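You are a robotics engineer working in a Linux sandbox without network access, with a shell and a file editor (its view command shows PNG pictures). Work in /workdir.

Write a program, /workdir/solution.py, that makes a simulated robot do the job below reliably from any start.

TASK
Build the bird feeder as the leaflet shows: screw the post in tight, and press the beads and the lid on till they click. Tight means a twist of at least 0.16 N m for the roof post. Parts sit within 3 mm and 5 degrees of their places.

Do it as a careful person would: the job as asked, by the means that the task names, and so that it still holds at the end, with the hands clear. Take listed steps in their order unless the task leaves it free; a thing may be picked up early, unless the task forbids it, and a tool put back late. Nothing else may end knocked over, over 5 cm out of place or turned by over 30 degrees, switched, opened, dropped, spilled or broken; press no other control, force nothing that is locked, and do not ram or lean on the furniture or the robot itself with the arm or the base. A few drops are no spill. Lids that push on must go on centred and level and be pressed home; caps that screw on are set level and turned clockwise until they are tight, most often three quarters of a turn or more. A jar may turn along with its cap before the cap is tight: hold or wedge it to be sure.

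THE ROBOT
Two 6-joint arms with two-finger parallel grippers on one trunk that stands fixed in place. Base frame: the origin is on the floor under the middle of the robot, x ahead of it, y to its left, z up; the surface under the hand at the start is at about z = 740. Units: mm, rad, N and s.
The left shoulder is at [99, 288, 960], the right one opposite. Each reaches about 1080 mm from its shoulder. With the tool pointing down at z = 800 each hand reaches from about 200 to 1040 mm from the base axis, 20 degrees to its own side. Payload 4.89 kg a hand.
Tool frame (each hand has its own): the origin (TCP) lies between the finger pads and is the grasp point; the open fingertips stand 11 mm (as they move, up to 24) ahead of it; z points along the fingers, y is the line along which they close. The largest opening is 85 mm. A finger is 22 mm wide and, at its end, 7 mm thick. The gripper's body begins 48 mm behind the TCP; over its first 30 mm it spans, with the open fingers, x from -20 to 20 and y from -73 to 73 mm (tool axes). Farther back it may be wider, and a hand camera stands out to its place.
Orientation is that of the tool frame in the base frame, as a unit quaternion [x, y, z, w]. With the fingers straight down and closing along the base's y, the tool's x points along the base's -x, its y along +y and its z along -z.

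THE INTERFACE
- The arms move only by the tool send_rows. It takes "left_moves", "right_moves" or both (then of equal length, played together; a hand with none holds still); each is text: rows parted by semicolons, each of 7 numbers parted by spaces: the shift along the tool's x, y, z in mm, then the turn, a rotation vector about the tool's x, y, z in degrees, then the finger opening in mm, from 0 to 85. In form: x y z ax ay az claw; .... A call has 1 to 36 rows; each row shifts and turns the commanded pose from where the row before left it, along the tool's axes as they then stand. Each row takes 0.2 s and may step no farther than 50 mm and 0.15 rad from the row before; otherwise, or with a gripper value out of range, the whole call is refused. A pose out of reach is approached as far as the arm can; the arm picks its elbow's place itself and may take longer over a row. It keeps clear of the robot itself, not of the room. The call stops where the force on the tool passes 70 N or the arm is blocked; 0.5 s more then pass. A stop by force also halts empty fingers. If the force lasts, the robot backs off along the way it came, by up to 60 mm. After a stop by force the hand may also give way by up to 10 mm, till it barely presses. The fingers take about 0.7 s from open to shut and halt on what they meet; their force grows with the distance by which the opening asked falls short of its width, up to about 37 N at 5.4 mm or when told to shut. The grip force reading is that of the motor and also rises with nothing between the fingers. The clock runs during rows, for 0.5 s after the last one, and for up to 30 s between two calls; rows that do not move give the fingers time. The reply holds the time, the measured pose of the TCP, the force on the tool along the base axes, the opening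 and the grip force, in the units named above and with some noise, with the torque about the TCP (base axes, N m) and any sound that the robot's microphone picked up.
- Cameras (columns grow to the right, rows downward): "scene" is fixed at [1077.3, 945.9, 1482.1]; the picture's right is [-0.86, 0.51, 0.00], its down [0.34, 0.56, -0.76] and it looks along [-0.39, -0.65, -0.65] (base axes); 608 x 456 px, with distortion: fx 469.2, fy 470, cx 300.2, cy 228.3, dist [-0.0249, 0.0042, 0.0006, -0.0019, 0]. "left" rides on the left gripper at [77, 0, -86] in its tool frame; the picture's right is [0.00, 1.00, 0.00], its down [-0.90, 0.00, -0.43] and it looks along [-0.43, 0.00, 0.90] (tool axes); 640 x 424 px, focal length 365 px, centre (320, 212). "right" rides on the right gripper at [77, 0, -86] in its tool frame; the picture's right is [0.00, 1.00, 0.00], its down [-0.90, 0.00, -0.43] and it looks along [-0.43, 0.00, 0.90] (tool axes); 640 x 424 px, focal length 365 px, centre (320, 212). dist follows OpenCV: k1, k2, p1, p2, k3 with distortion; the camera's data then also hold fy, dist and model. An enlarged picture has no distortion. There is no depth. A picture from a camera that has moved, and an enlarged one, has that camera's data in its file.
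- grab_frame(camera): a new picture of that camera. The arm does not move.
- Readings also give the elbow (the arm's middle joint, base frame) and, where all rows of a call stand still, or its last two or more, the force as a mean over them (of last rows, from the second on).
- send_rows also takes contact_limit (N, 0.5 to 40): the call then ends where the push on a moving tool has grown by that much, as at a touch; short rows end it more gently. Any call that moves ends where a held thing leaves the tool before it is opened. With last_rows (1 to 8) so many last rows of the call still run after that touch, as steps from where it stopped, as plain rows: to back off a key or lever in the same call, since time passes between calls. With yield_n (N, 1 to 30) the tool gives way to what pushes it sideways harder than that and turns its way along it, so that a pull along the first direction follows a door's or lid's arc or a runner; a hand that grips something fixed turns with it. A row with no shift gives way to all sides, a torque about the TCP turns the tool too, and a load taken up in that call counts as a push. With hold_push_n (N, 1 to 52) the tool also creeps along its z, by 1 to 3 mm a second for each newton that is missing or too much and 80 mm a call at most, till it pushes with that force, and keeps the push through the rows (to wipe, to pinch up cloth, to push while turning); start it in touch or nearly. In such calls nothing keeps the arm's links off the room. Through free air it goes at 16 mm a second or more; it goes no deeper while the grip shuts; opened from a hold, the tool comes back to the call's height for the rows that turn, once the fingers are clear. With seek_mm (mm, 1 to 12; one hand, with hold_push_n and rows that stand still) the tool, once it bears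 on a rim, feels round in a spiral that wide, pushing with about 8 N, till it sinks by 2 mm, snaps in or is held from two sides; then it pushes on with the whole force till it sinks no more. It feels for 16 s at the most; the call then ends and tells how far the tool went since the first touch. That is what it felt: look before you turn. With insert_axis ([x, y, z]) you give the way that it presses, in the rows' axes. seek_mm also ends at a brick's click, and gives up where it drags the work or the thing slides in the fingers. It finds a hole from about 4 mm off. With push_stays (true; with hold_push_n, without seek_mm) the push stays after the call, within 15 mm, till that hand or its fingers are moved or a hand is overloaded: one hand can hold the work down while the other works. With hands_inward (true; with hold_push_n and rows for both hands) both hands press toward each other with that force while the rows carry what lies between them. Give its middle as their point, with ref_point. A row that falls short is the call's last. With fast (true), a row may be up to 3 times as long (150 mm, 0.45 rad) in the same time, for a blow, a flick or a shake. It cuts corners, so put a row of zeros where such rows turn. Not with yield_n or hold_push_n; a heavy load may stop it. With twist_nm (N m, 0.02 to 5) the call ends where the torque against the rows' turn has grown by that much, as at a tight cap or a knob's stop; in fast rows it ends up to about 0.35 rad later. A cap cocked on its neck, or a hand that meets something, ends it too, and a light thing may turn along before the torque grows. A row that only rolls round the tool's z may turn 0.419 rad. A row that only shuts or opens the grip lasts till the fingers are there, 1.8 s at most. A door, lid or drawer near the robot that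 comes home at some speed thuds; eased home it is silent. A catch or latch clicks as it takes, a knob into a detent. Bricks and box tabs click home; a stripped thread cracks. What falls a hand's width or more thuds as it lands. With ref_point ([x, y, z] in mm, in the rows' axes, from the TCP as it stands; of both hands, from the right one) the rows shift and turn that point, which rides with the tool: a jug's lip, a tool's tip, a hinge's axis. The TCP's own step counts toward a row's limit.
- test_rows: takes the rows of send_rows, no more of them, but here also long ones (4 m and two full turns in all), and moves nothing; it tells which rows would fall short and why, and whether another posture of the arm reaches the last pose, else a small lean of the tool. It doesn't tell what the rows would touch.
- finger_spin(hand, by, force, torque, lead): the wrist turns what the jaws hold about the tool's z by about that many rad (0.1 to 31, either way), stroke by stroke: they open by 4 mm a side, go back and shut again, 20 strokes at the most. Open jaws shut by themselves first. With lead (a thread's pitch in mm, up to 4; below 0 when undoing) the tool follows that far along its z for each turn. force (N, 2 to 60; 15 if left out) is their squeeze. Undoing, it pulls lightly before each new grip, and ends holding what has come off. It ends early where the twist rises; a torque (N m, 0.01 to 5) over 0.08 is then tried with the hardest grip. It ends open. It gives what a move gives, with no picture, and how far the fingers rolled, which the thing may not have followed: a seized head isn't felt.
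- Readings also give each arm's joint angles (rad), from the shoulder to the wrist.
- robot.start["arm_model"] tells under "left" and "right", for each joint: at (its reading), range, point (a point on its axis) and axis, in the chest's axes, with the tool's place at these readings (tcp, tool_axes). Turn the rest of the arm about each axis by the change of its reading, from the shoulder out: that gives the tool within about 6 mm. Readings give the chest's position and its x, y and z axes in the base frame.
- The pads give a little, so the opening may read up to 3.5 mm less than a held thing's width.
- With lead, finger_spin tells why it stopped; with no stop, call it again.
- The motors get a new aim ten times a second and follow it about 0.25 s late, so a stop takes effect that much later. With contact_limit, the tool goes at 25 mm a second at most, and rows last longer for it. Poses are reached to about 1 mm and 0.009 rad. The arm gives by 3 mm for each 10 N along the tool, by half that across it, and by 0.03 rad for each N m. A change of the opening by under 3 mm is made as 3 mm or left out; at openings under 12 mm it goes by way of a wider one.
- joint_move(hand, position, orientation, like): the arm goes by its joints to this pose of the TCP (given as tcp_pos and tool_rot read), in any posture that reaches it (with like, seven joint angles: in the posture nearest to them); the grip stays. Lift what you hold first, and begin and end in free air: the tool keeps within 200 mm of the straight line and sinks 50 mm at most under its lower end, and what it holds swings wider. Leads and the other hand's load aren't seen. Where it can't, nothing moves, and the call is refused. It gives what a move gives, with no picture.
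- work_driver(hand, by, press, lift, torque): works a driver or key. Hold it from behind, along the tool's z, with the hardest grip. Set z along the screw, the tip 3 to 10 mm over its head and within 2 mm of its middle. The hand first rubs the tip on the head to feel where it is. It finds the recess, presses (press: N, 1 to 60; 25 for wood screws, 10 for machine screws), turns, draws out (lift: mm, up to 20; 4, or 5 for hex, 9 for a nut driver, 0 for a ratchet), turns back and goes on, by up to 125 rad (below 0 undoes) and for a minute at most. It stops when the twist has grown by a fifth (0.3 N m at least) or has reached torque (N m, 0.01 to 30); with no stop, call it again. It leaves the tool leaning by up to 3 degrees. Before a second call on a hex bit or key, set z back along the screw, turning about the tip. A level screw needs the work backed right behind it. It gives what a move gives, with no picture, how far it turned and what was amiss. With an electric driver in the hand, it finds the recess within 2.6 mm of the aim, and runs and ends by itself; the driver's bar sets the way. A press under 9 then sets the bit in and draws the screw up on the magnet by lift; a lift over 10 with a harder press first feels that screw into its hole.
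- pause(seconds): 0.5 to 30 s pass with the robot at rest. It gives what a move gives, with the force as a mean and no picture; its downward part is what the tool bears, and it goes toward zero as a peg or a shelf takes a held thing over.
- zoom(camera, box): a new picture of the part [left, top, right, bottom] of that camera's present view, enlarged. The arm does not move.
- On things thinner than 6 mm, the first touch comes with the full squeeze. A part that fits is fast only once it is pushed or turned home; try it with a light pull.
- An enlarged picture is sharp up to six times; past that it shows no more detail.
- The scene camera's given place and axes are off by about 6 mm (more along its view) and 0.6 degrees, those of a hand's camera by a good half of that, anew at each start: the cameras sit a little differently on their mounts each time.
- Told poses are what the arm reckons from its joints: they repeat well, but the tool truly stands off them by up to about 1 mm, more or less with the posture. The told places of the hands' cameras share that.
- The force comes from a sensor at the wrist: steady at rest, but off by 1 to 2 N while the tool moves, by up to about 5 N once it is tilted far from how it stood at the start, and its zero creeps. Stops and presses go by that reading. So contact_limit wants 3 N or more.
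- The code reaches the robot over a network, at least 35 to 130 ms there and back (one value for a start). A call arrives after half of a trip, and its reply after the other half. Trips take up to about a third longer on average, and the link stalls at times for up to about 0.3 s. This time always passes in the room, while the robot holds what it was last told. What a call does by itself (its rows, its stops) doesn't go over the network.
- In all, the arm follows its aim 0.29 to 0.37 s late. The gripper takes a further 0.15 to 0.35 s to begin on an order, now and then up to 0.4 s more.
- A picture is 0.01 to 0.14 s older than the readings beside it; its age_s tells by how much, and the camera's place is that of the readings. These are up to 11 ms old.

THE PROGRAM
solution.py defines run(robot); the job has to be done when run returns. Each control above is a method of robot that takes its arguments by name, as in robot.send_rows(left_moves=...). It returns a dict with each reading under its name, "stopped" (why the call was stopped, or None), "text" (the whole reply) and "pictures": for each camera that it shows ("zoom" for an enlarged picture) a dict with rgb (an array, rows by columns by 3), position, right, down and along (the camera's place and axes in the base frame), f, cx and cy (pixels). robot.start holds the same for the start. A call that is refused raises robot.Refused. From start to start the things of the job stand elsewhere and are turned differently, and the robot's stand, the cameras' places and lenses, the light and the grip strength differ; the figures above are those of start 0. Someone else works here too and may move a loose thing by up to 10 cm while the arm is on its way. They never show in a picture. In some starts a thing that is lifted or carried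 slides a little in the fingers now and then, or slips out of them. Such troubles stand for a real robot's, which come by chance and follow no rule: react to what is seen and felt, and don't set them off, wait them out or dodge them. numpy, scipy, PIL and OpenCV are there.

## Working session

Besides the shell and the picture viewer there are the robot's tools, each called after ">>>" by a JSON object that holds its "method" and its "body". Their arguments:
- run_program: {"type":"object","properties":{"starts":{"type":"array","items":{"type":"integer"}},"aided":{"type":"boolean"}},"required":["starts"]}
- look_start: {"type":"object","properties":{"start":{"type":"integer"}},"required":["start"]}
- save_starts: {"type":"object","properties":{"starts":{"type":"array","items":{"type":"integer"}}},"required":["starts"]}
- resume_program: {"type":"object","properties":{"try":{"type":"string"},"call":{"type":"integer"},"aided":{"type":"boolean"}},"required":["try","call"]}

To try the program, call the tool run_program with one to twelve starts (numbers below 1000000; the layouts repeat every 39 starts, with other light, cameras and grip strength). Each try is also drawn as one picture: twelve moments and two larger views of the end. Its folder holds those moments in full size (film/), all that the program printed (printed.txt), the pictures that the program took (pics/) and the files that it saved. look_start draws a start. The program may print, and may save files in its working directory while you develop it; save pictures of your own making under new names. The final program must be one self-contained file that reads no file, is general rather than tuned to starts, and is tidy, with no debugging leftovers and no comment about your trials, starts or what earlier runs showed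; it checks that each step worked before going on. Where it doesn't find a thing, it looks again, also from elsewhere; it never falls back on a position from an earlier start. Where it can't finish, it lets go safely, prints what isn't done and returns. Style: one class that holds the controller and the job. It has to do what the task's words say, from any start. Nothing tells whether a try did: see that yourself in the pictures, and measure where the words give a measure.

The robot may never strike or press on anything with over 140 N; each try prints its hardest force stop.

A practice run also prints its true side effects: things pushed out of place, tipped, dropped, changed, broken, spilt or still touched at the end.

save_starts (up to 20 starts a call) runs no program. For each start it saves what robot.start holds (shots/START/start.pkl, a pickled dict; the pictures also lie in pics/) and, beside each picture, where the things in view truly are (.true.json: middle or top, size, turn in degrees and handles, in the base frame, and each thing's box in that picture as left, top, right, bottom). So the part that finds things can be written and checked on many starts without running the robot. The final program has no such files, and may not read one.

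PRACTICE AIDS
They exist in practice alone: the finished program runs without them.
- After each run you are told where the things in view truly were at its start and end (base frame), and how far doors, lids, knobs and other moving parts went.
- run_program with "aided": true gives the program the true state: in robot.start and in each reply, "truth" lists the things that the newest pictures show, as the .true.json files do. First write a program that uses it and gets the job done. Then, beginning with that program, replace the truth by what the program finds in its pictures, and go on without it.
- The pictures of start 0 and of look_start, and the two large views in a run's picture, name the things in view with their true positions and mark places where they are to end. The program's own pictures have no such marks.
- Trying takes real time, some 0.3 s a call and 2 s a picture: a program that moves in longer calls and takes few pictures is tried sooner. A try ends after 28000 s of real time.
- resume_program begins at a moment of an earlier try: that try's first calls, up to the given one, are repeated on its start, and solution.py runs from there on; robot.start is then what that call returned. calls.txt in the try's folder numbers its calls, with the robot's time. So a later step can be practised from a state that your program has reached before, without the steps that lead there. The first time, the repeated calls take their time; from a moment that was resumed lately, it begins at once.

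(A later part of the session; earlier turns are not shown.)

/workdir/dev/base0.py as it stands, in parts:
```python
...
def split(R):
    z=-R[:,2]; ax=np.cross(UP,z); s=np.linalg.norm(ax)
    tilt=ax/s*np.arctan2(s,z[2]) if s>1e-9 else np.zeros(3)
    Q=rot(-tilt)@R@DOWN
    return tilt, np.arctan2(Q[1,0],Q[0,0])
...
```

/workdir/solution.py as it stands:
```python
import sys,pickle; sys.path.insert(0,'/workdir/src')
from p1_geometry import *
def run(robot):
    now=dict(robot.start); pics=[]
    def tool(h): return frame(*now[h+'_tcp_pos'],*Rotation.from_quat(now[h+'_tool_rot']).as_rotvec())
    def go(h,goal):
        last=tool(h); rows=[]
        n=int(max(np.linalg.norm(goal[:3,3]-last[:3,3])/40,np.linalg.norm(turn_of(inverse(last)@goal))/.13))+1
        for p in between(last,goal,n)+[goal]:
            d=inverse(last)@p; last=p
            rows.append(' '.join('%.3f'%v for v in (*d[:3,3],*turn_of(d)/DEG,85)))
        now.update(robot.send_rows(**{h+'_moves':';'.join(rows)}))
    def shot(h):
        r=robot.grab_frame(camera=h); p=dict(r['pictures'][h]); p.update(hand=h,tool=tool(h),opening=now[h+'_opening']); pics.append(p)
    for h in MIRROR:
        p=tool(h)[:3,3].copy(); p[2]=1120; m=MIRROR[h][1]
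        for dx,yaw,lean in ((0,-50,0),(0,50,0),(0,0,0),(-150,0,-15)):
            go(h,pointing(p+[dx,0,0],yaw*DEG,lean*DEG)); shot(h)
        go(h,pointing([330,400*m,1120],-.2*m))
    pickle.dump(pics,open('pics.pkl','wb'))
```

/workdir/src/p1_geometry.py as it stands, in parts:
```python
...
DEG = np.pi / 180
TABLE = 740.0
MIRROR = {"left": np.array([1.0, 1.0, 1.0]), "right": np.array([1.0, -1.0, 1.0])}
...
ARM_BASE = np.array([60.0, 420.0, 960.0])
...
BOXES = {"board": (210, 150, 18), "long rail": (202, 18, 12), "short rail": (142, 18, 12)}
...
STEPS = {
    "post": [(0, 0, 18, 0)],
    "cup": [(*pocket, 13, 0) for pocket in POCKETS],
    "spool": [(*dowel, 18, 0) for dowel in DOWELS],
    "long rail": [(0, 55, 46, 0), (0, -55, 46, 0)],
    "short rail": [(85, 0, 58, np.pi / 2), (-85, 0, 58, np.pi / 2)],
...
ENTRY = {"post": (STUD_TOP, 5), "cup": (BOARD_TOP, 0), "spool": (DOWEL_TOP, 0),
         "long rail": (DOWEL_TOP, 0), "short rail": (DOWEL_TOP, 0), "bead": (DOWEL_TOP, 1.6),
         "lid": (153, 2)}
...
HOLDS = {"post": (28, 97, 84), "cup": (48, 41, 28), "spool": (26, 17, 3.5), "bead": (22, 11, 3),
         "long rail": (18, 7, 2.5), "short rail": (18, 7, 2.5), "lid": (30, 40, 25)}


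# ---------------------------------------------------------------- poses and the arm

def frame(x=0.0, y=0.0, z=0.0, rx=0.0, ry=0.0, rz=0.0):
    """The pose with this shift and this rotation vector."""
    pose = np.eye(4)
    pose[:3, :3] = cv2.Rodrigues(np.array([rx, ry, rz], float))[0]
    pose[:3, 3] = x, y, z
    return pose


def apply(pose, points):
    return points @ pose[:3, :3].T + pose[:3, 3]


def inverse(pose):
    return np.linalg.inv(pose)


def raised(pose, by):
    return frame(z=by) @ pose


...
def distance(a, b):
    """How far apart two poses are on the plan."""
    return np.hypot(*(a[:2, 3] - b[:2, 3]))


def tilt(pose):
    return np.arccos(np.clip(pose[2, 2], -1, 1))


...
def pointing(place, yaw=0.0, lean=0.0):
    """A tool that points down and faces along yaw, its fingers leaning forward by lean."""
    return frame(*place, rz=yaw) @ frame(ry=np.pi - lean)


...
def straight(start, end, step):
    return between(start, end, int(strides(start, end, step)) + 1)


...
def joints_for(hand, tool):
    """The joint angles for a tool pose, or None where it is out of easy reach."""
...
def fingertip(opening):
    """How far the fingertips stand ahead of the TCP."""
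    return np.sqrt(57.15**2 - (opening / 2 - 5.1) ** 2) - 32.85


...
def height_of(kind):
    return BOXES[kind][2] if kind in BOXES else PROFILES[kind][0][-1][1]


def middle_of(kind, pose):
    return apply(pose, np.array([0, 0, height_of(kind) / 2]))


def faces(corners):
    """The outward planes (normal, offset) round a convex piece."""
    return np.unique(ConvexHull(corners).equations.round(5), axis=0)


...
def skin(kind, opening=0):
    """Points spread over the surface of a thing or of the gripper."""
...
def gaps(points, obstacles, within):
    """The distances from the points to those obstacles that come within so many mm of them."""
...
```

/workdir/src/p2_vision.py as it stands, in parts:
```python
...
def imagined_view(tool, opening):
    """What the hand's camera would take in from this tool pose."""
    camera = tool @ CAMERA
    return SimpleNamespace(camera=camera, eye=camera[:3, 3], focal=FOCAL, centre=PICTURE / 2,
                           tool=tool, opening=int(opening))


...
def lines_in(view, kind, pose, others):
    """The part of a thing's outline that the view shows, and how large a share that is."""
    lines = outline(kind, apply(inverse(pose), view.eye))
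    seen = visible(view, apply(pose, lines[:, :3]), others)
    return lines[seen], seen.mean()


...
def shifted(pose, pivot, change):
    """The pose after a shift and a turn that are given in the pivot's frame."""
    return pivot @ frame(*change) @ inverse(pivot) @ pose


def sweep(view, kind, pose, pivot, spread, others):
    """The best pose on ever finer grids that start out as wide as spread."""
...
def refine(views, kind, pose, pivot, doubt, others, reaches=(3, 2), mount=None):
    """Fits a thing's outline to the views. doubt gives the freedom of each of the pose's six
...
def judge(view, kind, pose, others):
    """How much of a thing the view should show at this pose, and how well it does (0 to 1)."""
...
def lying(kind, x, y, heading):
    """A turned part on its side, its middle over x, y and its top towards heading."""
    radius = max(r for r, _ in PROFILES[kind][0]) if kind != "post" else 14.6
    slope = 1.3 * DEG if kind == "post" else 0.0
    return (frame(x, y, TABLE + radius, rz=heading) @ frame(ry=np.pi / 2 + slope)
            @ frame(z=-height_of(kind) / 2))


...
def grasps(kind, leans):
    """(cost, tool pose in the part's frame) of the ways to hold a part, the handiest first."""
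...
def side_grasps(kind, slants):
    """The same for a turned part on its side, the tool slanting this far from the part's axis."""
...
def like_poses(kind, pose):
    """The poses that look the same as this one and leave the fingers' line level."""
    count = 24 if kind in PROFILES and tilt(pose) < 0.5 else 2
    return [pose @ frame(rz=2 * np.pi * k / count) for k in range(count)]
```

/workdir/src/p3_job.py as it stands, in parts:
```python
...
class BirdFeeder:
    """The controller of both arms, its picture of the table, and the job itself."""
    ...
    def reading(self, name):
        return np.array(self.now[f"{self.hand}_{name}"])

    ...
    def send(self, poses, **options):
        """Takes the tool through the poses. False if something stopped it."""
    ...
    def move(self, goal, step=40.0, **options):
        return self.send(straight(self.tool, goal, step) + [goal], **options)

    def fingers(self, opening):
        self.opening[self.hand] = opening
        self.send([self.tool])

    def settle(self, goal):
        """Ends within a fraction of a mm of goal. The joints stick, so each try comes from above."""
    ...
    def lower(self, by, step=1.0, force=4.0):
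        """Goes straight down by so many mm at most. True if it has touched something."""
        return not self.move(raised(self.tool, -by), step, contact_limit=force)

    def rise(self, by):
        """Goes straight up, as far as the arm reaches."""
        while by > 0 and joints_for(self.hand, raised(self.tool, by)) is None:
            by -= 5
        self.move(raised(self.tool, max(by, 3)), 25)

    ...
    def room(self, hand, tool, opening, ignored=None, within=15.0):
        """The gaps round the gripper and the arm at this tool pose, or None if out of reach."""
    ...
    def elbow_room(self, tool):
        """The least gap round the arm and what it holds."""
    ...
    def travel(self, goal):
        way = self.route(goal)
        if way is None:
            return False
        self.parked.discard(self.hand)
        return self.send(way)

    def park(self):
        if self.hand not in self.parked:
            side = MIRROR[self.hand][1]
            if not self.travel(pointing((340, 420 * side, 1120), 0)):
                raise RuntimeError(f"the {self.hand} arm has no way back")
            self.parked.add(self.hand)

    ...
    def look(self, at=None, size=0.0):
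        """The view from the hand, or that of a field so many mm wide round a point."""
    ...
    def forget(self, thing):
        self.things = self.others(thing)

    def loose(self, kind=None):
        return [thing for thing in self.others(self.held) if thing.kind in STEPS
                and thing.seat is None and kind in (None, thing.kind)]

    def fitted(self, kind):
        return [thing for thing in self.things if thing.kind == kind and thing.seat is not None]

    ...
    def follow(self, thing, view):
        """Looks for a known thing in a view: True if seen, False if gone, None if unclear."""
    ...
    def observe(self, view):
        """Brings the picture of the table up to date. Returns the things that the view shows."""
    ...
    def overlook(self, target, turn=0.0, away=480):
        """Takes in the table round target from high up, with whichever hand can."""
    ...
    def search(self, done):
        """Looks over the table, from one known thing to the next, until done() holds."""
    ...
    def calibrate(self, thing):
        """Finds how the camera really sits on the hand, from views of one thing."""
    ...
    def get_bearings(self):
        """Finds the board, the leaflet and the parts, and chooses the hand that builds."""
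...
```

```bash
cd /workdir/src && cat > p4_work.py <<'EOF'

    # ------------------------------------------------------------ planning

    def strain(self, hand, tool, opening, part, lift):
        """How awkward it is to come down to a tool pose from lift mm above; inf if it can't be."""
        if joints_for(hand, raised(tool, lift)) is None:
            return np.inf
        found = self.room(hand, tool, opening, part)
        if found is None or found.min() < 1.5:
            return np.inf
        joints = joints_for(hand, tool)
        return 4 * ((1 - found / 15) ** 2).sum() + 0.15 * abs(joints[5]) + 2 * max(0.8 - joints[2], 0)

    def easiest(self, hand, part, poses, hold):
        """(strain, pose) of the best among the part's poses and their likes, held like this."""
        options = []
        for pose in poses:
            on_board = pose[2, 3] > TABLE + 5 and tilt(pose) < 0.5
            lift = TABLE + ENTRY[part.kind][0] + 15 - pose[2, 3] if on_board else HOVER
            options += [(self.strain(hand, like @ hold, HOLDS[part.kind][0] + PLAY, part, lift), like)
                        for like in like_poses(part.kind, pose)]
        return min(options, key=lambda option: option[0], default=(np.inf, None))

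    def plan(self, hand, part, targets, holds):
        """The best way to take a part for one of the targets, as (its pose, the hold), or None."""
        least, best = np.inf, None
        for cost, hold in holds:
            if cost < least:
                strain, pose = self.easiest(hand, part, [part.pose], hold)
                if cost + strain < least:
                    cost += strain + self.easiest(hand, part, targets, hold)[0]
                    if cost < least:
                        least, best = cost, (pose, hold)
        return best

    def free_seats(self, kind):
        seats = [frame(x, y, z, rz=heading) for x, y, z, heading in STEPS[kind]]
        return [self.board.pose @ seat for seat in seats
                if all(distance(seat, part.seat) > 5 for part in self.fitted(kind))]

    def free_spots(self, part, hand):
        """Open places among the parts' own, which this hand and the main one reach with ease."""
        known = np.array(self.worktop)
        planes = faces(known)
        spots = np.array(list(product(*(np.arange(axis.min(), axis.max(), 20) for axis in known.T))))
        spots = spots[(spots @ planes[:, :2].T + planes[:, 2]).max(1) < -25]
        obstacles = [column for thing in self.others(part) for column in thing.columns]
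        size = np.hypot(*skin(part.kind)[:, :2].T).max() if tilt(part.pose) < 0.5 else 20
        costs = np.array([size + 70 - gaps(np.array([[*spot, TABLE]]), obstacles, size + 70).min()
                          for spot in spots]) * 4
        costs += 0.2 * np.linalg.norm(spots - part.pose[:2, 3], axis=1)
        for name in {hand, self.main}:
            reach = np.linalg.norm(spots - (ARM_BASE * MIRROR[name])[:2], axis=1)
            costs += np.maximum(np.abs(reach - 650) - 130, 0)
        chosen = []
        for spot in spots[np.argsort(costs)]:
            if len(chosen) < 8 and all(np.linalg.norm(spot - other) > 50 for other in chosen):
                chosen.append(spot)
        return chosen

    def open_poses(self, part, poses):
        obstacles = [column for thing in self.others(part) for column in thing.columns]
        return [pose for pose in poses
                if gaps(apply(pose, skin(part.kind)), obstacles, 15).min() >= 12]

    # ------------------------------------------------------------ taking and holding

    def still_held(self):
        """Whether the part is still between the fingers. If not, its place is unknown."""
        if self.held is not None and abs(self.reading("opening") - HOLDS[self.held.kind][0]) > 4:
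            self.forget(self.held)
            self.held = None
        return self.held is not None

    def fetch(self, hand, part, targets, holds):
        """Picks a part up. None if this hand has no way to, else whether it now holds it."""
        width, chosen = HOLDS[part.kind][0], None
        for _ in range(4):
            if chosen is None:
                chosen = self.plan(hand, part, targets(), holds)
                if chosen is None:
                    return None
                self.put(part, chosen[0])
                self.use(hand)
                if hand not in self.calibrated and not self.calibrate(part):
                    return False
            self.opening[hand] = width + PLAY
            hover = raised(part.pose @ chosen[1], HOVER)
            if not self.travel(hover):
                return False
            if not any(thing is part for thing in self.observe(self.look())):
                self.forget(part)
                return False
            goal = part.pose @ chosen[1]
            if self.strain(hand, goal, width + PLAY, part, HOVER) == np.inf:
                chosen = None
            elif distance(goal, hover) < 15:
                break
        else:
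            return False
        if not self.send(straight(self.tool, raised(goal, 35), 20) + straight(raised(goal, 35), goal, 4)
                         + [goal], contact_limit=6):
            self.rise(HOVER)
            return False
        in_hand = inverse(self.tool) @ part.pose
        self.fingers(0)
        self.held, part.in_hand = part, inverse(chosen[1])
        part.in_hand[[0, 2], 3] = in_hand[[0, 2], 3]
        if self.still_held():
            self.rise(HOVER)
            if self.still_held():
                return True
        self.fingers(width + PLAY)
        self.rise(HOVER)
        return False

    def measure_hold(self):
        """Sees how the held part lies in the fingers."""
        part, tool = self.held, self.tool
        pose = tool @ part.in_hand
        width, height, _ = HOLDS[part.kind]
        small = part.kind in ("bead", "spool", "cup")
        view = self.look(middle_of(part.kind, pose), 3 * width) if small else self.look()
        pivot = tool @ frame(z=apply(part.in_hand, np.array([0, 0, height]))[2])
        swing = 0.02 if part.kind == "bead" else 0.05
        doubt = [2, 0.5, 1.5, 0.005, swing, 0.005 * (part.kind in BOXES)]
        fits = [refine([view], part.kind, start, pivot, doubt, [], (5, 3, 2))[0] for start in
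                (pose, sweep(view, part.kind, pose, pivot, [8, 0, 8, 0, 4 * swing, 0], []))]
        scores = [judge(view, part.kind, fit, [])[1] for fit in fits]
        best = int(scores[1] > scores[0] + 0.05)
        if scores[best] > GOOD_FIT[part.kind]:
            part.in_hand = inverse(tool) @ fits[best]
        return scores[best] > GOOD_FIT[part.kind]

    def let_go(self, pose, lift):
        part, self.held = self.held, None
        self.put(part, pose)
        self.fingers(HOLDS[part.kind][0] + PLAY)
        self.rise(lift)

    def set_down(self, targets):
        """Stands the held part on the table at the best of the targets."""
        part = self.held
        for _ in range(3):
            strain, pose = self.easiest(self.hand, part, self.open_poses(part, targets),
                                        inverse(part.in_hand))
            if strain == np.inf:
                return False
            arrived = self.travel(raised(pose @ inverse(part.in_hand), HOVER))
            if not self.still_held():
                return False
            self.measure_hold()
            self.observe(self.look())
            if arrived and self.open_poses(part, [pose]):
                self.settle(raised(pose @ inverse(part.in_hand), 6))
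                self.lower(14, force=3)
                self.let_go(pose, HOVER + 20)
                self.observe(self.look())
                return True
        return False

    def rearrange(self, part):
        """Stands a part up, or brings it to where the main hand can deal with it."""
        kind, upright = part.kind, tilt(part.pose) < 0.5
        hands = sorted(MIRROR, key=lambda name: name != self.main)
        for stand, hand in product((True,) if upright else (True, False), hands):
            spots = self.free_spots(part, hand)
            if stand:
                headings = np.arange(0, 180, 30) * DEG if kind in BOXES else (0,)
                targets = [frame(*spot, TABLE, rz=turn) for spot, turn in product(spots, headings)]
                holds = grasps(kind, LEANS) if upright else side_grasps(kind, (45, 35, 55, 25, 65))
            else:
                base = (ARM_BASE * MIRROR[self.main])[:2]
                targets = [lying(kind, *spot, np.arctan2(*(spot - base)[::-1]) + turn * DEG)
                           for spot, turn in product(spots, (100, -100, 140, -140))]
                holds = side_grasps(kind, (90, 75, -75, 60, -60))
            targets = self.open_poses(part, targets)
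            holding = self.fetch(hand, part, lambda: targets, holds)
            if holding is not None:
                return holding and self.set_down(targets)
        return False

    # ------------------------------------------------------------ fitting

    def take_aim(self, seat, above):
        """Brings the held part over its seat, and measures both the part and the board."""
        part = self.held
        for _ in range(4):
            before = self.board.pose
            over = raised(before @ seat @ inverse(part.in_hand), above)
            sides = [over[:3, 1] * y + [0, 0, 25] for y in (90, -90, 140, -140, 190, -190)]
            options = []
            for rank, shift in enumerate([(0, 0, 0), (0, 0, 35), (0, 0, 70)] + sides):
                tool = frame(*shift) @ over
                if self.elbow_room(tool) > (0 if rank < 3 else 18):
                    self.put(part, tool @ part.in_hand)
                    view = imagined_view(tool, self.reading("opening"))
                    share = lines_in(view, "board", before, self.others(self.board))[1]
                    options.append((min(share, 0.3) - 0.01 * rank, tool))
            if not options:
                return False
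            arrived = self.travel(max(options, key=lambda option: option[0])[1])
            if not self.still_held():
                return False
            measured = arrived and self.measure_hold()
            if not any(thing is self.board for thing in self.observe(self.look())):
                self.overlook(before[:3, 3])
            elif measured and np.abs(self.board.pose - before)[:2, 3].max() < 12:
                over = raised(self.board.pose @ seat @ inverse(part.in_hand), above)
                return distance(over, self.tool) < 20 or self.travel(over)
        return False

    def set_on(self, part):
        """Lowers the held part onto a free seat as far as it goes by itself. Returns that seat."""
        strain, pose = self.easiest(self.hand, part, self.free_seats(part.kind), inverse(part.in_hand))
        if strain == np.inf:
            return None
        seat = inverse(self.board.pose) @ pose
        entry, short = ENTRY[part.kind]
        drop = entry - seat[2, 3]
        for attempt, nudge in enumerate(NUDGES):
            if not any(nudge) and not self.take_aim(seat, drop + 12):
                return None
            goal = frame(*nudge) @ self.board.pose @ seat @ inverse(part.in_hand)
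            self.settle(raised(goal, drop + 3))
            for _ in range(4):
                height = self.tool[2, 3] - goal[2, 3]
                depths = [0.0]
                while depths[-1] < height - short + 3:
                    left = height - depths[-1]
                    depths.append(depths[-1] + (3 if short + 6 < left < drop - 4 else 1))
                self.send([raised(self.tool, -depth) for depth in depths[1:]], contact_limit=4)
                left = self.tool[2, 3] - goal[2, 3]
                if not self.still_held():
                    return None
                if left < short + 2.5:
                    return seat
                if left > drop - 3 or height - left < 1:
                    break
            self.rise(drop + 8 - left)
        return None

    def twist(self, axis):
        """The torque on the tool about an upright axis, against a clockwise turn."""
        lever = (self.tool[:3, 3] - axis[:3, 3]) / 1000
        return -(self.reading("torque") + np.cross(lever, self.reading("ft_force")))[2] * -1

    def swings(self, axis, step, limit):
        """Tool poses ever further round an upright axis, for as long as the arm can follow."""
        poses = []
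        while len(poses) * abs(step) < limit:
            pose = shifted(self.tool, axis, [0, 0, 0, 0, 0, step * (len(poses) + 1)])
            found = self.room(self.hand, pose, 40)
            if found is None or found.min() < 4:
                break
            poses.append(pose)
        return poses

    def screw_in(self, post):
        """Turns the post clockwise till it is tight. A push keeps the board from turning along."""
        axis, level = frame(*middle_of("post", self.tool @ post.in_hand)), self.tool[2, 3]
        turned = 0.0
        while turned < 16 * np.pi:
            if turned or len(self.swings(axis, -0.1, 1.0)) < 10:
                self.fingers(HOLDS["post"][0] + PLAY)
                self.move(raised(self.tool, level - min(turned / 5, 5) - self.tool[2, 3]))
                self.send(self.swings(axis, 0.13, 2 * np.pi) or [self.tool])
                self.fingers(0)
                if not self.still_held():
                    return False
            zero = self.twist(axis) if not turned or True else 0
            self.move(raised(self.tool, -0.3 * (10 - self.reading("ft_force")[2])), 1.0)
            stroke = self.swings(axis, -0.08, 2 * np.pi)[:-5]
            turned += 0.08 * max(len(stroke), 10)
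            if self.send([raised(pose, -0.016 * k) for k, pose in enumerate(stroke)] or [self.tool], twist_nm=0.08):
                continue
            for _ in range(14):
                step = self.swings(axis, -2.5 * DEG, 2 * DEG)
                if not step:
                    break
                self.send(step * 2)
                if self.twist(axis) - zero > TIGHT:
                    return True
        return False

    def press_home(self, part):
        """Presses on a part with the shut fingertips till it clicks."""
        top = apply(part.pose, np.array([0, 0, height_of(part.kind) + ENTRY[part.kind][1]]))
        tools = [(lean, pointing(top, yaw, lean) @ frame(x=-9.5 * (lean > 0), z=-fingertip(0)))
                 for lean, yaw in product(np.arange(0, 41, 10) * DEG, np.arange(-180, 180, 15) * DEG)]
        costs = [6 * lean + self.strain(self.hand, tool, 0, part, 30) for lean, tool in tools]
        if min(costs) == np.inf:
            return False
        on_board = inverse(self.board.pose) @ tools[int(np.argmin(costs))][1]
        for force in (24, 32, 40):
            if "snap" in self.heard:
                break
            self.travel(raised(self.board.pose @ on_board, 30))
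            self.fingers(0)
            self.observe(self.look())
            self.settle(raised(self.board.pose @ on_board, 4))
            self.lower(10 + 0.3 * force, force=force)
            self.rise(35)
        return "snap" in self.heard

    def in_place(self, part):
        """Looks whether a part sits where it was fitted."""
        view = self.look()
        self.observe(view)
        others = self.others(part)
        pose = refine([view], part.kind, part.pose, frame(*middle_of(part.kind, part.pose)),
                      [2, 2, 1, 0, 0, 0.01 * (part.kind in BOXES)], others, (5, 3, 2))[0]
        share, score = judge(view, part.kind, pose, others)
        return share < 0.2 or (score > 0.8 * GOOD_FIT[part.kind] and distance(pose, part.pose) < 3)

    def mount_part(self, part):
        """Takes one part from the table to its seat. None if the main hand can't do that."""
        kind = part.kind
        if tilt(part.pose) > 0.5:
            return None
        holding = self.fetch(self.main, part, lambda: self.free_seats(kind), grasps(kind, LEANS))
        if not holding:
            return holding
        self.heard = ""
        seat = self.set_on(part)
        if seat is None:
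            return False
        if kind == "post" and not self.screw_in(part):
            self.let_go(self.board.pose @ seat, HOVER)
            raise RuntimeError("the post does not get tight")
        part.seat = seat
        self.let_go(self.board.pose @ seat, max(ENTRY[kind][0] - seat[2, 3] + 15, HOVER))
        if not self.in_place(part) or (kind in ("bead", "lid") and not self.press_home(part)):
            self.forget(part)
            return False
        return True

    def put_away(self):
        """Leaves whatever the hand still holds on the table."""
        if self.still_held():
            part = self.held
            self.put(part, self.tool @ part.in_hand)
            spots = self.free_spots(part, self.hand)
            turns = np.arange(0, 180, 30) * DEG if part.kind in BOXES else (0,)
            self.set_down([frame(*spot, TABLE, rz=turn) for spot, turn in product(spots, turns)])

    def do_step(self, kind):
        for _ in range(len(STEPS[kind]) + 8):
            if not self.free_seats(kind):
                break
            if not self.search(lambda: bool(self.loose(kind))):
                raise RuntimeError(f"a {kind} is not to be seen")
            part = min(self.loose(kind), key=lambda p: (p.failures, distance(p.pose, self.board.pose)))
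            done = self.mount_part(part)
            if not (self.rearrange(part) if done is None else done):
                part.failures += 1
                self.put_away()
        if self.free_seats(kind):
            raise RuntimeError(f"a {kind} could not be fitted")

    def build(self):
        try:
            self.get_bearings()
            for kind in STEPS:
                self.do_step(kind)
            self.park()
        except (RuntimeError, self.robot.Refused) as trouble:
            self.put_away()
            undone = [kind for kind in STEPS if len(self.fitted(kind)) < len(STEPS[kind])]
            print(f"Stopped: {trouble}. Not fitted: {', '.join(undone)}.")
        else:
            print("The bird feeder is built.")


def run(robot):
    BirdFeeder(robot).build()
EOF
python3 - <<'EOF'
s=open('/workdir/src/p1_geometry.py').read()
s=s.replace('''"short rail": (18, 7, 2.5), "lid": (30, 40, 25)}
''','''"short rail": (18, 7, 2.5), "lid": (30, 40, 25)}
LEANS = (0, 10, -10, 20, -20, 28, 35)
PLAY = 10       # the fingers open so much wider than a part
HOVER = 55      # the height from which a part is looked at before it is taken
TIGHT = 0.24    # N m; the leaflet asks for 0.16
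# Sideways offsets to try where a part does not slip on; at each zero it is measured anew.
NUDGES = [(0, 0), (0, 0), (1.5, 0), (-0.8, 1.3), (-0.8, -1.3), (0, 0), (-2.5, 0), (1.3, 2.2),
          (1.3, -2.2), (0, 0)]
''')
open('/workdir/src/p1_geometry.py','w').write(s)
EOF
cat > /workdir/dev/harness.py <<'EOF'
import pickle, time, traceback, functools, os
import numpy as np
def fmt(v):
    if isinstance(v,np.ndarray) and v.shape==(4,4):
        t=np.degrees(np.arccos(np.clip(abs(v[2,2]),-1,1)))
        return '<%.1f %.1f %.1f y%.1f t%.1f>'%(*v[:3,3],np.degrees(np.arctan2(v[1,1],v[0,1]))-90,t)
    if isinstance(v,np.ndarray): return str(v.round(2).tolist()) if v.size<12 else 'arr'
    if hasattr(v,'kind'): return v.kind+fmt(v.pose)
    if isinstance(v,(list,tuple)): return '['+','.join(fmt(x) for x in v)+']' if len(v)<4 else '[%d]'%len(v)
    if isinstance(v,(float,np.floating)): return '%.2f'%v
    if hasattr(v,'camera'): return 'view'
    if callable(v): return 'f'
    return str(v)
class Rec:
    def __init__(s,robot,log):
        s.r=robot; s.start=robot.start; s.Refused=robot.Refused; s.calls=[]; s.log=log
    def __getattr__(s,n):
        def f(**kw):
            r=getattr(s.r,n)(**kw); s.calls.append((n,kw,r))
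            if 'time' in r and n=='send_rows':
                h='left' if 'left_moves' in kw else 'right'
                ex=[l for l in r['text'].split('\n') if not l.startswith(('left_','right_','chest','time')) and 'joints allow' not in l]
                s.log('#%d %s t%.0f n%d %s p%s F%s T%s o%.1f %s'%(len(s.calls),h[0],r['time'],kw[h+'_moves'].count(';')+1,{k:v for k,v in kw.items() if 'moves' not in k} or '',r[h+'_tcp_pos'],r[h+'_ft_force'],r[h+'_torque'][2],r[h+'_opening'],' | '.join(ex)[:170]))
            else: s.log('#%d %s'%(len(s.calls),n))
            return r
        return f
class Replay:
    class Refused(Exception): pass
    def __init__(s,path):
        s.start,s.calls=pickle.load(open(path,'rb')); s.i=0
    def __getattr__(s,n):
        def f(**kw):
            if s.i>=len(s.calls): raise SystemExit('end of record')
            m,k,r=s.calls[s.i]; s.i+=1
            if m!=n or set(k)!=set(kw): raise SystemExit('diverged at %d: %s %s'%(s.i,m,n))
            return r
        return f
TRACED='get_bearings search overlook calibrate do_step mount_part fetch plan rearrange set_down set_on take_aim measure_hold screw_in press_home in_place put_away add forget park'.split()
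def instrument(G,robot,logname='log.txt',save=True):
    f=open(logname,'w'); depth=[0]
    def log(*a): print(' '*depth[0]+' '.join(map(str,a)),file=f,flush=True)
    C=G['BirdFeeder']; rec=Rec(robot,log)
    class D(C): pass
    def wrap(n):
        m=getattr(C,n)
        def g(self,*a,**k):
            log('>'+n,*[fmt(x) for x in a]); depth[0]+=1; t=time.process_time()
            before=self.held.in_hand.copy() if n=='measure_hold' else None
            try: r=m(self,*a,**k)
            finally: depth[0]-=1
            ex=''
            if n=='measure_hold':
                d=self.held.in_hand; ex='%s d%s rot%s'%(self.held.kind,(d[:3,3]-before[:3,3]).round(2).tolist(),np.degrees(G['turn_of'](d@np.linalg.inv(before))).round(1).tolist())
            if n=='calibrate': ex=fmt(self.mount[self.hand]*[1,1,1,57.3,57.3,57.3,100])+fmt(a[0])
            if n in('take_aim','in_place'): ex=fmt(self.board)
            if n=='get_bearings': ex='\n'.join([' ']+['   T '+fmt(t)+' %.2f'%t.blur for t in self.things])
            if n not in('add','forget','park','overlook'): log('<'+n,fmt(r),ex,'(%.1fs)'%(time.process_time()-t))
            return r
        setattr(D,n,g)
    for n in TRACED:
        if hasattr(C,n): wrap(n)
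    job=D(rec); job.log=log
    def go():
        try: job.build()
        except Exception: log(traceback.format_exc()); raise
        finally:
            log('END cpu %.0f'%time.process_time())
            if save: pickle.dump((robot.start,rec.calls),open('calls.pkl','wb'))
    return job,go
EOF
cat > /workdir/build.py <<'EOF'
import sys
s=''.join(open(f'/workdir/src/{n}.py').read() for n in ('p1_geometry','p2_vision','p3_job','p4_work'))
open('/workdir/dev/feeder.py','w').write(s)
if 'final' not in sys.argv:
    s+='''

def run(robot):
    import sys; sys.path.insert(0,'/workdir/dev')
    import harness
    harness.instrument(globals(),robot)[1]()
'''
open('/workdir/solution.py','w').write(s)
EOF
cd /workdir; python3 build.py; python3 -c "
import sys; sys.path.insert(0,'dev'); import feeder"
```

```text
(no output)
```

>>> {"method": "run_program", "body": {"starts": [17]}}

```text
start 17: the program ran to its end; ended at 899 s after 458 calls; force stops 0; side effects: none; picture: runs/015_start17/film.png
truly, at the start (base frame, mm): feeder board middle [753.0, 216.0, 780.0], turned -135.0 degrees; seed cup middle [790.0, 393.0, 763.0], turned 124.0 degrees; seed cup middle [852.0, 487.0, 763.0], turned 142.0 degrees; thread spool middle [410.0, 50.0, 754.0], turned -151.0 degrees; thread spool middle [637.0, 280.0, 754.0], turned 9.0 degrees; thread spool middle [464.0, 98.0, 754.0], turned -111.0 degrees; thread spool middle [540.0, 195.0, 754.0], turned -85.0 degrees; long rail middle [645.0, 109.0, 746.0], turned -32.0 degrees; long rail middle [598.0, 66.0, 746.0], turned -46.0 degrees; short rail middle [719.0, -98.0, 746.0], turned 146.0 degrees; short rail middle [552.0, 9.0, 746.0], turned 166.0 degrees; roof post middle [712.0, 432.0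, 807.0], turned 171.0 degrees; wooden bead middle [552.0, 261.0, 751.0], turned -52.0 degrees; wooden bead middle [827.0, 127.0, 751.0], turned -33.0 degrees; wooden bead middle [618.0, 353.0, 751.0], turned 162.0 degrees; wooden bead middle [481.0, 241.0, 751.0], turned -179.0 degrees
truly, at the end (base frame, mm): feeder board middle [753.0, 217.0, 780.0], turned -135.0 degrees; seed cup middle [720.0, 184.0, 774.0], turned 155.0 degrees; seed cup middle [786.0, 250.0, 774.0], turned 22.0 degrees; thread spool middle [731.0, 118.0, 772.0], turned 179.0 degrees; thread spool middle [852.0, 238.0, 772.0], turned -26.0 degrees; thread spool middle [775.0, 316.0, 772.0], turned -155.0 degrees; thread spool middle [653.0, 197.0, 772.0], turned -84.0 degrees; long rail middle [714.0, 256.0, 792.0], turned 45.0 degrees; long rail middle [791.0, 178.0, 792.0], turned 45.0 degrees; short rail middle [530.0, 40.0, 746.0], turned 150.0 degrees; short rail middle [670.0, -40.0, 746.0], turned 150.0 degrees; roof post middle [753.0, 217.0, 826.0], turned 166.0 degrees; wooden bead middle [827.0, 127.0, 751.0], turned -33.0 degrees; wooden bead middle [618.0, 353.0, 751.0], turned 162.0 degrees; pot lid middle [954.0, 356.0, 764.0], turned -134.0 degrees
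Stopped: a short rail could not be fitted. Not fitted: short rail, bead, lid.
```

```bash
cd /workdir; grep -v '^ *#' runs/015_start17/log.txt | cut -c1-170 | awk 'NR<=100'
```

```text
>get_bearings
 >add post <711.5 434.3 740.0 y0.0 t0.0> 2.16
 >add bead <618.0 354.7 740.0 y0.0 t0.0> 1.94
 >add bead <551.8 262.8 740.0 y0.0 t0.0> 1.78
 >add cup <849.4 489.1 740.0 y0.0 t0.0> 2.48
 >add spool <636.4 281.4 740.0 y0.0 t0.0> 1.98
 >add short rail <716.8 -99.4 740.0 y-213.5 t0.0> 2.42
 >add short rail <553.1 5.4 740.0 y-193.5 t0.0> 2.03
 >add spool <466.2 92.9 740.0 y0.0 t0.0> 1.83
 >add long rail <599.2 59.8 740.0 y-46.1 t0.0> 2.14
 >add long rail <645.0 101.8 740.0 y-31.8 t0.0> 2.25
 >search f
  >overlook [644.97, 101.76, 740.0] 0 480
   >park
   >add board <751.5 217.3 740.0 y44.9 t0.0> 2.74
   >add lid <949.9 355.9 740.0 y0.0 t0.0> 3.09
   >add bead <1160.6 -71.4 740.0 y0.0 t0.0> 4.33
   >add bead <824.6 128.9 740.0 y0.0 t0.0> 3.08
   >add cup <788.0 393.3 740.0 y0.0 t0.0> 2.58
   >add spool <539.9 196.6 740.0 y0.0 t0.0> 2.18
   >add spool <410.0 52.0 740.0 y0.0 t0.0> 2.04
 <search True  (2.4s)
 >overlook [866.74, 250.59, 740.0] -0.52
  >park
  >forget None
  >add leaflet <915.1 158.5 740.0 y-48.0 t0.0> 0.38
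 >overlook [959.72, 198.66, 740.0] 0.52
  >park
  >forget leaflet<915.1 158.5 740.0 y-48.0 t0.0>
  >add leaflet <913.7 157.7 740.0 y-47.0 t0.0> 0.26
 >overlook [913.66, 157.73, 740.0] 0.00
  >park
  >forget leaflet<913.7 157.7 740.0 y-47.0 t0.0>
  >add leaflet <915.5 159.5 740.0 y-47.0 t0.0> 0.16
 >search f
 <search True  (0.0s)
 >park
 >calibrate board<752.9 217.1 740.0 y45.0 t0.0>
 <calibrate True [-2.14, -1.72, -1.12, -0.37, 0.22, -0.05, 0.13]board<753.3 216.3 740.0 y45.2 t0.0> (1.2s)
<get_bearings None  
   T post<711.3 433.1 740.0 y0.0 t0.0> 2.30
   T bead<618.1 353.2 740.0 y0.0 t0.0> 2.16
   T bead<551.8 263.1 740.0 y0.0 t0.0> 2.11
   T cup<851.3 487.2 740.0 y0.0 t0.0> 2.12
   T spool<636.6 280.9 740.0 y0.0 t0.0> 2.01
   T short rail<718.6 -95.5 740.0 y-213.6 t0.0> 2.26
   T short rail<551.8 11.4 740.0 y-193.4 t0.0> 2.37
   T spool<464.4 100.3 740.0 y0.0 t0.0> 2.13
   T long rail<598.3 67.9 740.0 y-45.9 t0.0> 2.36
   T long rail<644.8 110.6 740.0 y-31.7 t0.0> 2.38
   T board<753.3 216.3 740.0 y45.2 t0.0> 1.13
   T lid<952.6 356.8 740.0 y0.0 t0.0> 2.56
   T bead<1160.6 -71.4 740.0 y0.0 t0.0> 4.33
   T bead<826.6 128.8 740.0 y0.0 t0.0> 2.38
   T cup<789.8 394.1 740.0 y0.0 t0.0> 2.02
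   T spool<539.9 196.6 740.0 y0.0 t0.0> 2.18
   T spool<410.0 52.0 740.0 y0.0 t0.0> 2.04
   T leaflet<915.5 159.5 740.0 y-47.0 t0.0> 0.16 (11.7s)
>do_step post
 >search f
 <search True  (0.0s)
 >mount_part post<711.3 433.1 740.0 y0.0 t0.0>
  >fetch left post<711.3 433.1 740.0 y0.0 t0.0> f [7]
   >plan left post<711.3 433.1 740.0 y0.0 t0.0> [<753.3 216.3 758.0 y45.2 t0.0>] [7]
   <plan [<711.3 433.1 740.0 y15.0 t0.0>,<-0.0 0.0 107.6 y0.0 t0.0>]  (0.1s)
   >park
  <fetch True  (1.1s)
  >set_on post<712.0 433.1 740.0 y15.0 t0.0>
   >take_aim <0.0 -0.0 18.0 y-45.0 t0.0> 24.00
    >measure_hold
    <measure_hold True post d[0.03, -0.75, 0.41] rot[0.1, -0.2, 0.0] (0.1s)
   <take_aim True board<753.0 216.4 740.0 y45.1 t0.0> (1.6s)
  <set_on <0.0 -0.0 18.0 y-45.0 t0.0>  (1.6s)
  >screw_in post<753.8 216.4 781.4 y0.3 t0.4>
  <screw_in True  (0.5s)
  >in_place post<753.0 216.4 758.0 y0.1 t0.0>
   >add bead <481.8 241.2 740.0 y0.0 t0.0> 0.94
  <in_place True board<753.3 217.7 740.0 y45.0 t0.0> (1.0s)
 <mount_part True  (4.2s)
<do_step None  (4.2s)
>do_step cup
 >search f
 <search True  (0.0s)
 >mount_part cup<789.1 393.2 740.0 y0.0 t0.0>
  >fetch left cup<789.1 393.2 740.0 y0.0 t0.0> f [7]
   >plan left cup<789.1 393.2 740.0 y0.0 t0.0> [<786.2 250.6 753.0 y45.0 t0.0>,<720.5 184.8 753.0 y45.0 t0.0>] [7]
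   <plan [<789.1 393.2 740.0 y-15.0 t0.0>,<-3.8 0.0 51.6 y0.0 t20.0>]  (0.4s)
   >park
  <fetch True  (1.2s)
  >set_on cup<789.7 394.0 740.0 y-15.0 t0.0>
   >take_aim <-46.5 -0.0 13.0 y-30.0 t0.0> 17.00
    >measure_hold
    <measure_hold True cup d[0.06, -0.2, 0.7] rot[0.1, -0.0, -0.0] (0.2s)
   <take_aim True board<752.9 217.2 740.0 y44.9 t0.0> (1.3s)
  <set_on <-46.5 -0.0 13.0 y-30.0 t0.0>  (1.4s)
  >in_place cup<719.9 184.4 753.0 y14.9 t0.0>
  <in_place True board<752.8 217.5 740.0 y44.9 t0.0> (1.3s)
 <mount_part True  (4.0s)
 >search f
 <search True  (0.0s)
```

```bash
cd /workdir; L=runs/015_start17/log.txt; grep -E 'measure_hold True|measure_hold False|<plan' $L | cut -c1-130 | sed 's/^ *//' | head -30; awk '/>screw_in/,/<screw_in/' $L | cut -c1-210 | sed 's/^ *//' | tail -22;  awk '/>do_step short/,0' $L | grep -v '^ *#' | head -24 | cut -c1-200
```

```text
<plan [<711.3 433.1 740.0 y15.0 t0.0>,<-0.0 0.0 107.6 y0.0 t0.0>]  (0.1s)
<measure_hold True post d[0.03, -0.75, 0.41] rot[0.1, -0.2, 0.0] (0.1s)
<plan [<789.1 393.2 740.0 y-15.0 t0.0>,<-3.8 0.0 51.6 y0.0 t20.0>]  (0.4s)
<measure_hold True cup d[0.06, -0.2, 0.7] rot[0.1, -0.0, -0.0] (0.2s)
<plan [<850.7 487.2 740.0 y15.0 t0.0>,<-3.8 0.0 51.6 y0.0 t20.0>]  (0.2s)
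<measure_hold True cup d[0.16, 0.39, 1.12] rot[0.3, 0.3, -0.0] (0.2s)
<plan [<637.2 280.0 740.0 y0.0 t0.0>,<-0.0 0.0 27.3 y0.0 t0.0>]  (0.7s)
<plan [<540.3 195.1 740.0 y-15.0 t0.0>,<-0.0 0.0 27.3 y0.0 t0.0>]  (0.7s)
<measure_hold True spool d[-0.47, 0.01, 0.51] rot[-0.1, 0.3, 0.0] (0.2s)
<plan [<673.8 335.9 740.0 y0.0 t0.0>,<-0.0 0.0 27.3 y0.0 t0.0>]  (0.5s)
<measure_hold True spool d[-0.32, -0.19, 0.26] rot[-0.2, 0.0, -0.0] (0.1s)
<plan [<464.2 99.4 740.0 y-30.0 t0.0>,<-0.0 0.0 27.3 y0.0 t0.0>]  (0.4s)
<measure_hold True spool d[-0.1, 0.4, 0.47] rot[0.1, 0.2, 0.0] (0.2s)
<plan [<410.2 51.0 740.0 y-30.0 t0.0>,<-0.0 0.0 27.3 y0.0 t0.0>]  (0.2s)
<measure_hold True spool d[-0.84, 0.56, 0.44] rot[-0.0, -0.3, -0.0] (0.1s)
<plan [<645.5 109.3 740.0 y-31.8 t0.0>,<-45.7 0.0 28.2 y0.0 t10.0>]  (0.2s)
<measure_hold True long rail d[0.57, -0.23, 0.74] rot[0.0, -0.2, 0.1] (0.1s)
<plan [<598.9 67.0 740.0 y-46.0 t0.0>,<-45.7 0.0 28.2 y0.0 t10.0>]  (0.2s)
<measure_hold True long rail d[-0.82, -0.31, 0.55] rot[0.0, -0.1, 0.1] (0.1s)
<plan [<553.0 10.9 740.0 y-13.5 t0.0>,<-26.0 0.0 29.0 y0.0 t20.0>]  (0.1s)
<measure_hold False short rail d[0.0, 0.0, 0.0] rot[0.0, 0.0, 0.0] (0.1s)
<measure_hold False short rail d[0.0, 0.0, 0.0] rot[0.0, 0.0, 0.0] (0.1s)
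<measure_hold False short rail d[0.0, 0.0, 0.0] rot[0.0, 0.0, 0.0] (0.1s)
<measure_hold False short rail d[0.0, 0.0, 0.0] rot[0.0, 0.0, 0.0] (0.1s)
<measure_hold True short rail d[-0.21, -0.03, 1.1] rot[-0.0, 0.1, -0.1] (0.1s)
<plan [<717.6 -96.0 740.0 y-33.5 t0.0>,<-26.0 0.0 29.0 y0.0 t20.0>]  (0.1s)
<measure_hold False short rail d[0.0, 0.0, 0.0] rot[0.0, 0.0, 0.0] (0.1s)
<measure_hold False short rail d[0.0, 0.0, 0.0] rot[0.0, 0.0, 0.0] (0.1s)
<measure_hold False short rail d[0.0, 0.0, 0.0] rot[0.0, 0.0, 0.0] (0.1s)
<measure_hold False short rail d[0.0, 0.0, 0.0] rot[0.0, 0.0, 0.0] (0.1s)
#60 l t184 n31 {'twist_nm': 0.08} p[752.1, 216.8, 866.1] F[1.3, -2.8, 3.4] T0.02 o26.5 
#61 l t186 n1  p[752.1, 216.9, 866.1] F[0.1, -0.1, -0.1] T-0.01 o38.1 
#62 l t187 n2  p[751.0, 216.9, 866.0] F[0.2, -0.2, -0.3] T-0.01 o38.1 
#63 l t195 n36  p[754.4, 218.9, 866.4] F[0.3, 0.0, 0.0] T-0.02 o38.1 
#64 l t197 n6  p[752.6, 218.5, 866.1] F[0.6, 0.1, -0.3] T-0.03 o38.1 
#65 l t199 n1  p[752.4, 218.4, 866.3] F[0.3, -0.8, 0.3] T-0.01 o27.5 
#66 l t200 n4  p[752.5, 218.4, 866.3] F[-0.9, -0.1, 6.1] T0.01 o27.5 
#67 l t208 n36 {'twist_nm': 0.08} p[755.3, 215.4, 865.8] F[2.5, 4.4, 5.7] T0.0 o27.5 
#68 l t215 n32 {'twist_nm': 0.08} p[750.7, 215.4, 865.2] F[1.4, -5.4, 4.7] T0.01 o27.5 
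#69 l t218 n1  p[750.8, 215.3, 865.2] F[0.2, -0.4, 0.4] T-0.02 o38.3 
#70 l t219 n2  p[751.2, 217.3, 864.4] F[0.6, -0.1, 0.2] T-0.02 o38.3 
#71 l t227 n36  p[753.7, 219.1, 864.6] F[0.8, 0.5, 0.0] T0.0 o38.3 
#72 l t228 n5  p[751.8, 218.9, 864.2] F[0.0, 0.2, -0.3] T-0.02 o38.3 
#73 l t230 n1  p[751.7, 218.1, 864.7] F[-0.6, -2.7, 0.7] T-0.03 o27.3 
#74 l t232 n4  p[751.7, 218.0, 864.7] F[-1.4, -0.8, 6.2] T-0.05 o26.7 
#75 l t234 n36 {'twist_nm': 0.08} p[752.2, 218.5, 864.6] F[-0.1, -1.0, 0.2] T-0.14 o26.7 stopped in row 8 (left hand): the torque grew by the amount asked; the commanded pose is now the measured one
#76 l t235 n2  p[752.2, 218.5, 864.6] F[0.1, -0.4, 0.1] T0.11 o26.7 
#77 l t236 n2  p[752.2, 218.5, 864.6] F[0.6, -0.5, -0.1] T0.13 o26.7 
#78 l t237 n2  p[752.2, 218.6, 864.6] F[0.6, -0.1, -0.4] T0.18 o26.7 
#79 l t238 n2  p[752.1, 218.6, 864.5] F[1.0, -0.1, -0.1] T0.21 o26.7 
#80 l t239 n2  p[752.2, 218.6, 864.5] F[1.0, 0.2, 0.0] T0.22 o27.3 
<screw_in True  (0.5s)
>do_step short rail
 >search f
 <search True  (0.0s)
 >mount_part short rail<553.0 10.9 740.0 y-193.5 t0.0>
  >fetch left short rail<553.0 10.9 740.0 y-193.5 t0.0> f [35]
   >plan left short rail<553.0 10.9 740.0 y-193.5 t0.0> [<812.8 277.3 798.0 y-225.1 t0.0>,<692.4 157.3 798.0 y-225.1 t0.0>] [35]
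   <plan [<553.0 10.9 740.0 y-13.5 t0.0>,<-26.0 0.0 29.0 y0.0 t20.0>]  (0.1s)
   >park
  <fetch True  (0.5s)
  >set_on short rail<552.6 10.2 740.0 y-13.4 t0.0>
   >take_aim <-85.0 0.0 58.0 y-90.0 t0.0> 34.00
    >measure_hold
    <measure_hold False short rail d[0.0, 0.0, 0.0] rot[0.0, 0.0, 0.0] (0.1s)
    >measure_hold
    <measure_hold False short rail d[0.0, 0.0, 0.0] rot[0.0, 0.0, 0.0] (0.1s)
    >measure_hold
    <measure_hold False short rail d[0.0, 0.0, 0.0] rot[0.0, 0.0, 0.0] (0.1s)
    >measure_hold
    <measure_hold False short rail d[0.0, 0.0, 0.0] rot[0.0, 0.0, 0.0] (0.1s)
   <take_aim False board<752.8 217.5 740.0 y45.0 t0.0> (4.2s)
  <set_on None  (4.2s)
 <mount_part False  (4.7s)
 >put_away
  >set_down [48]
```

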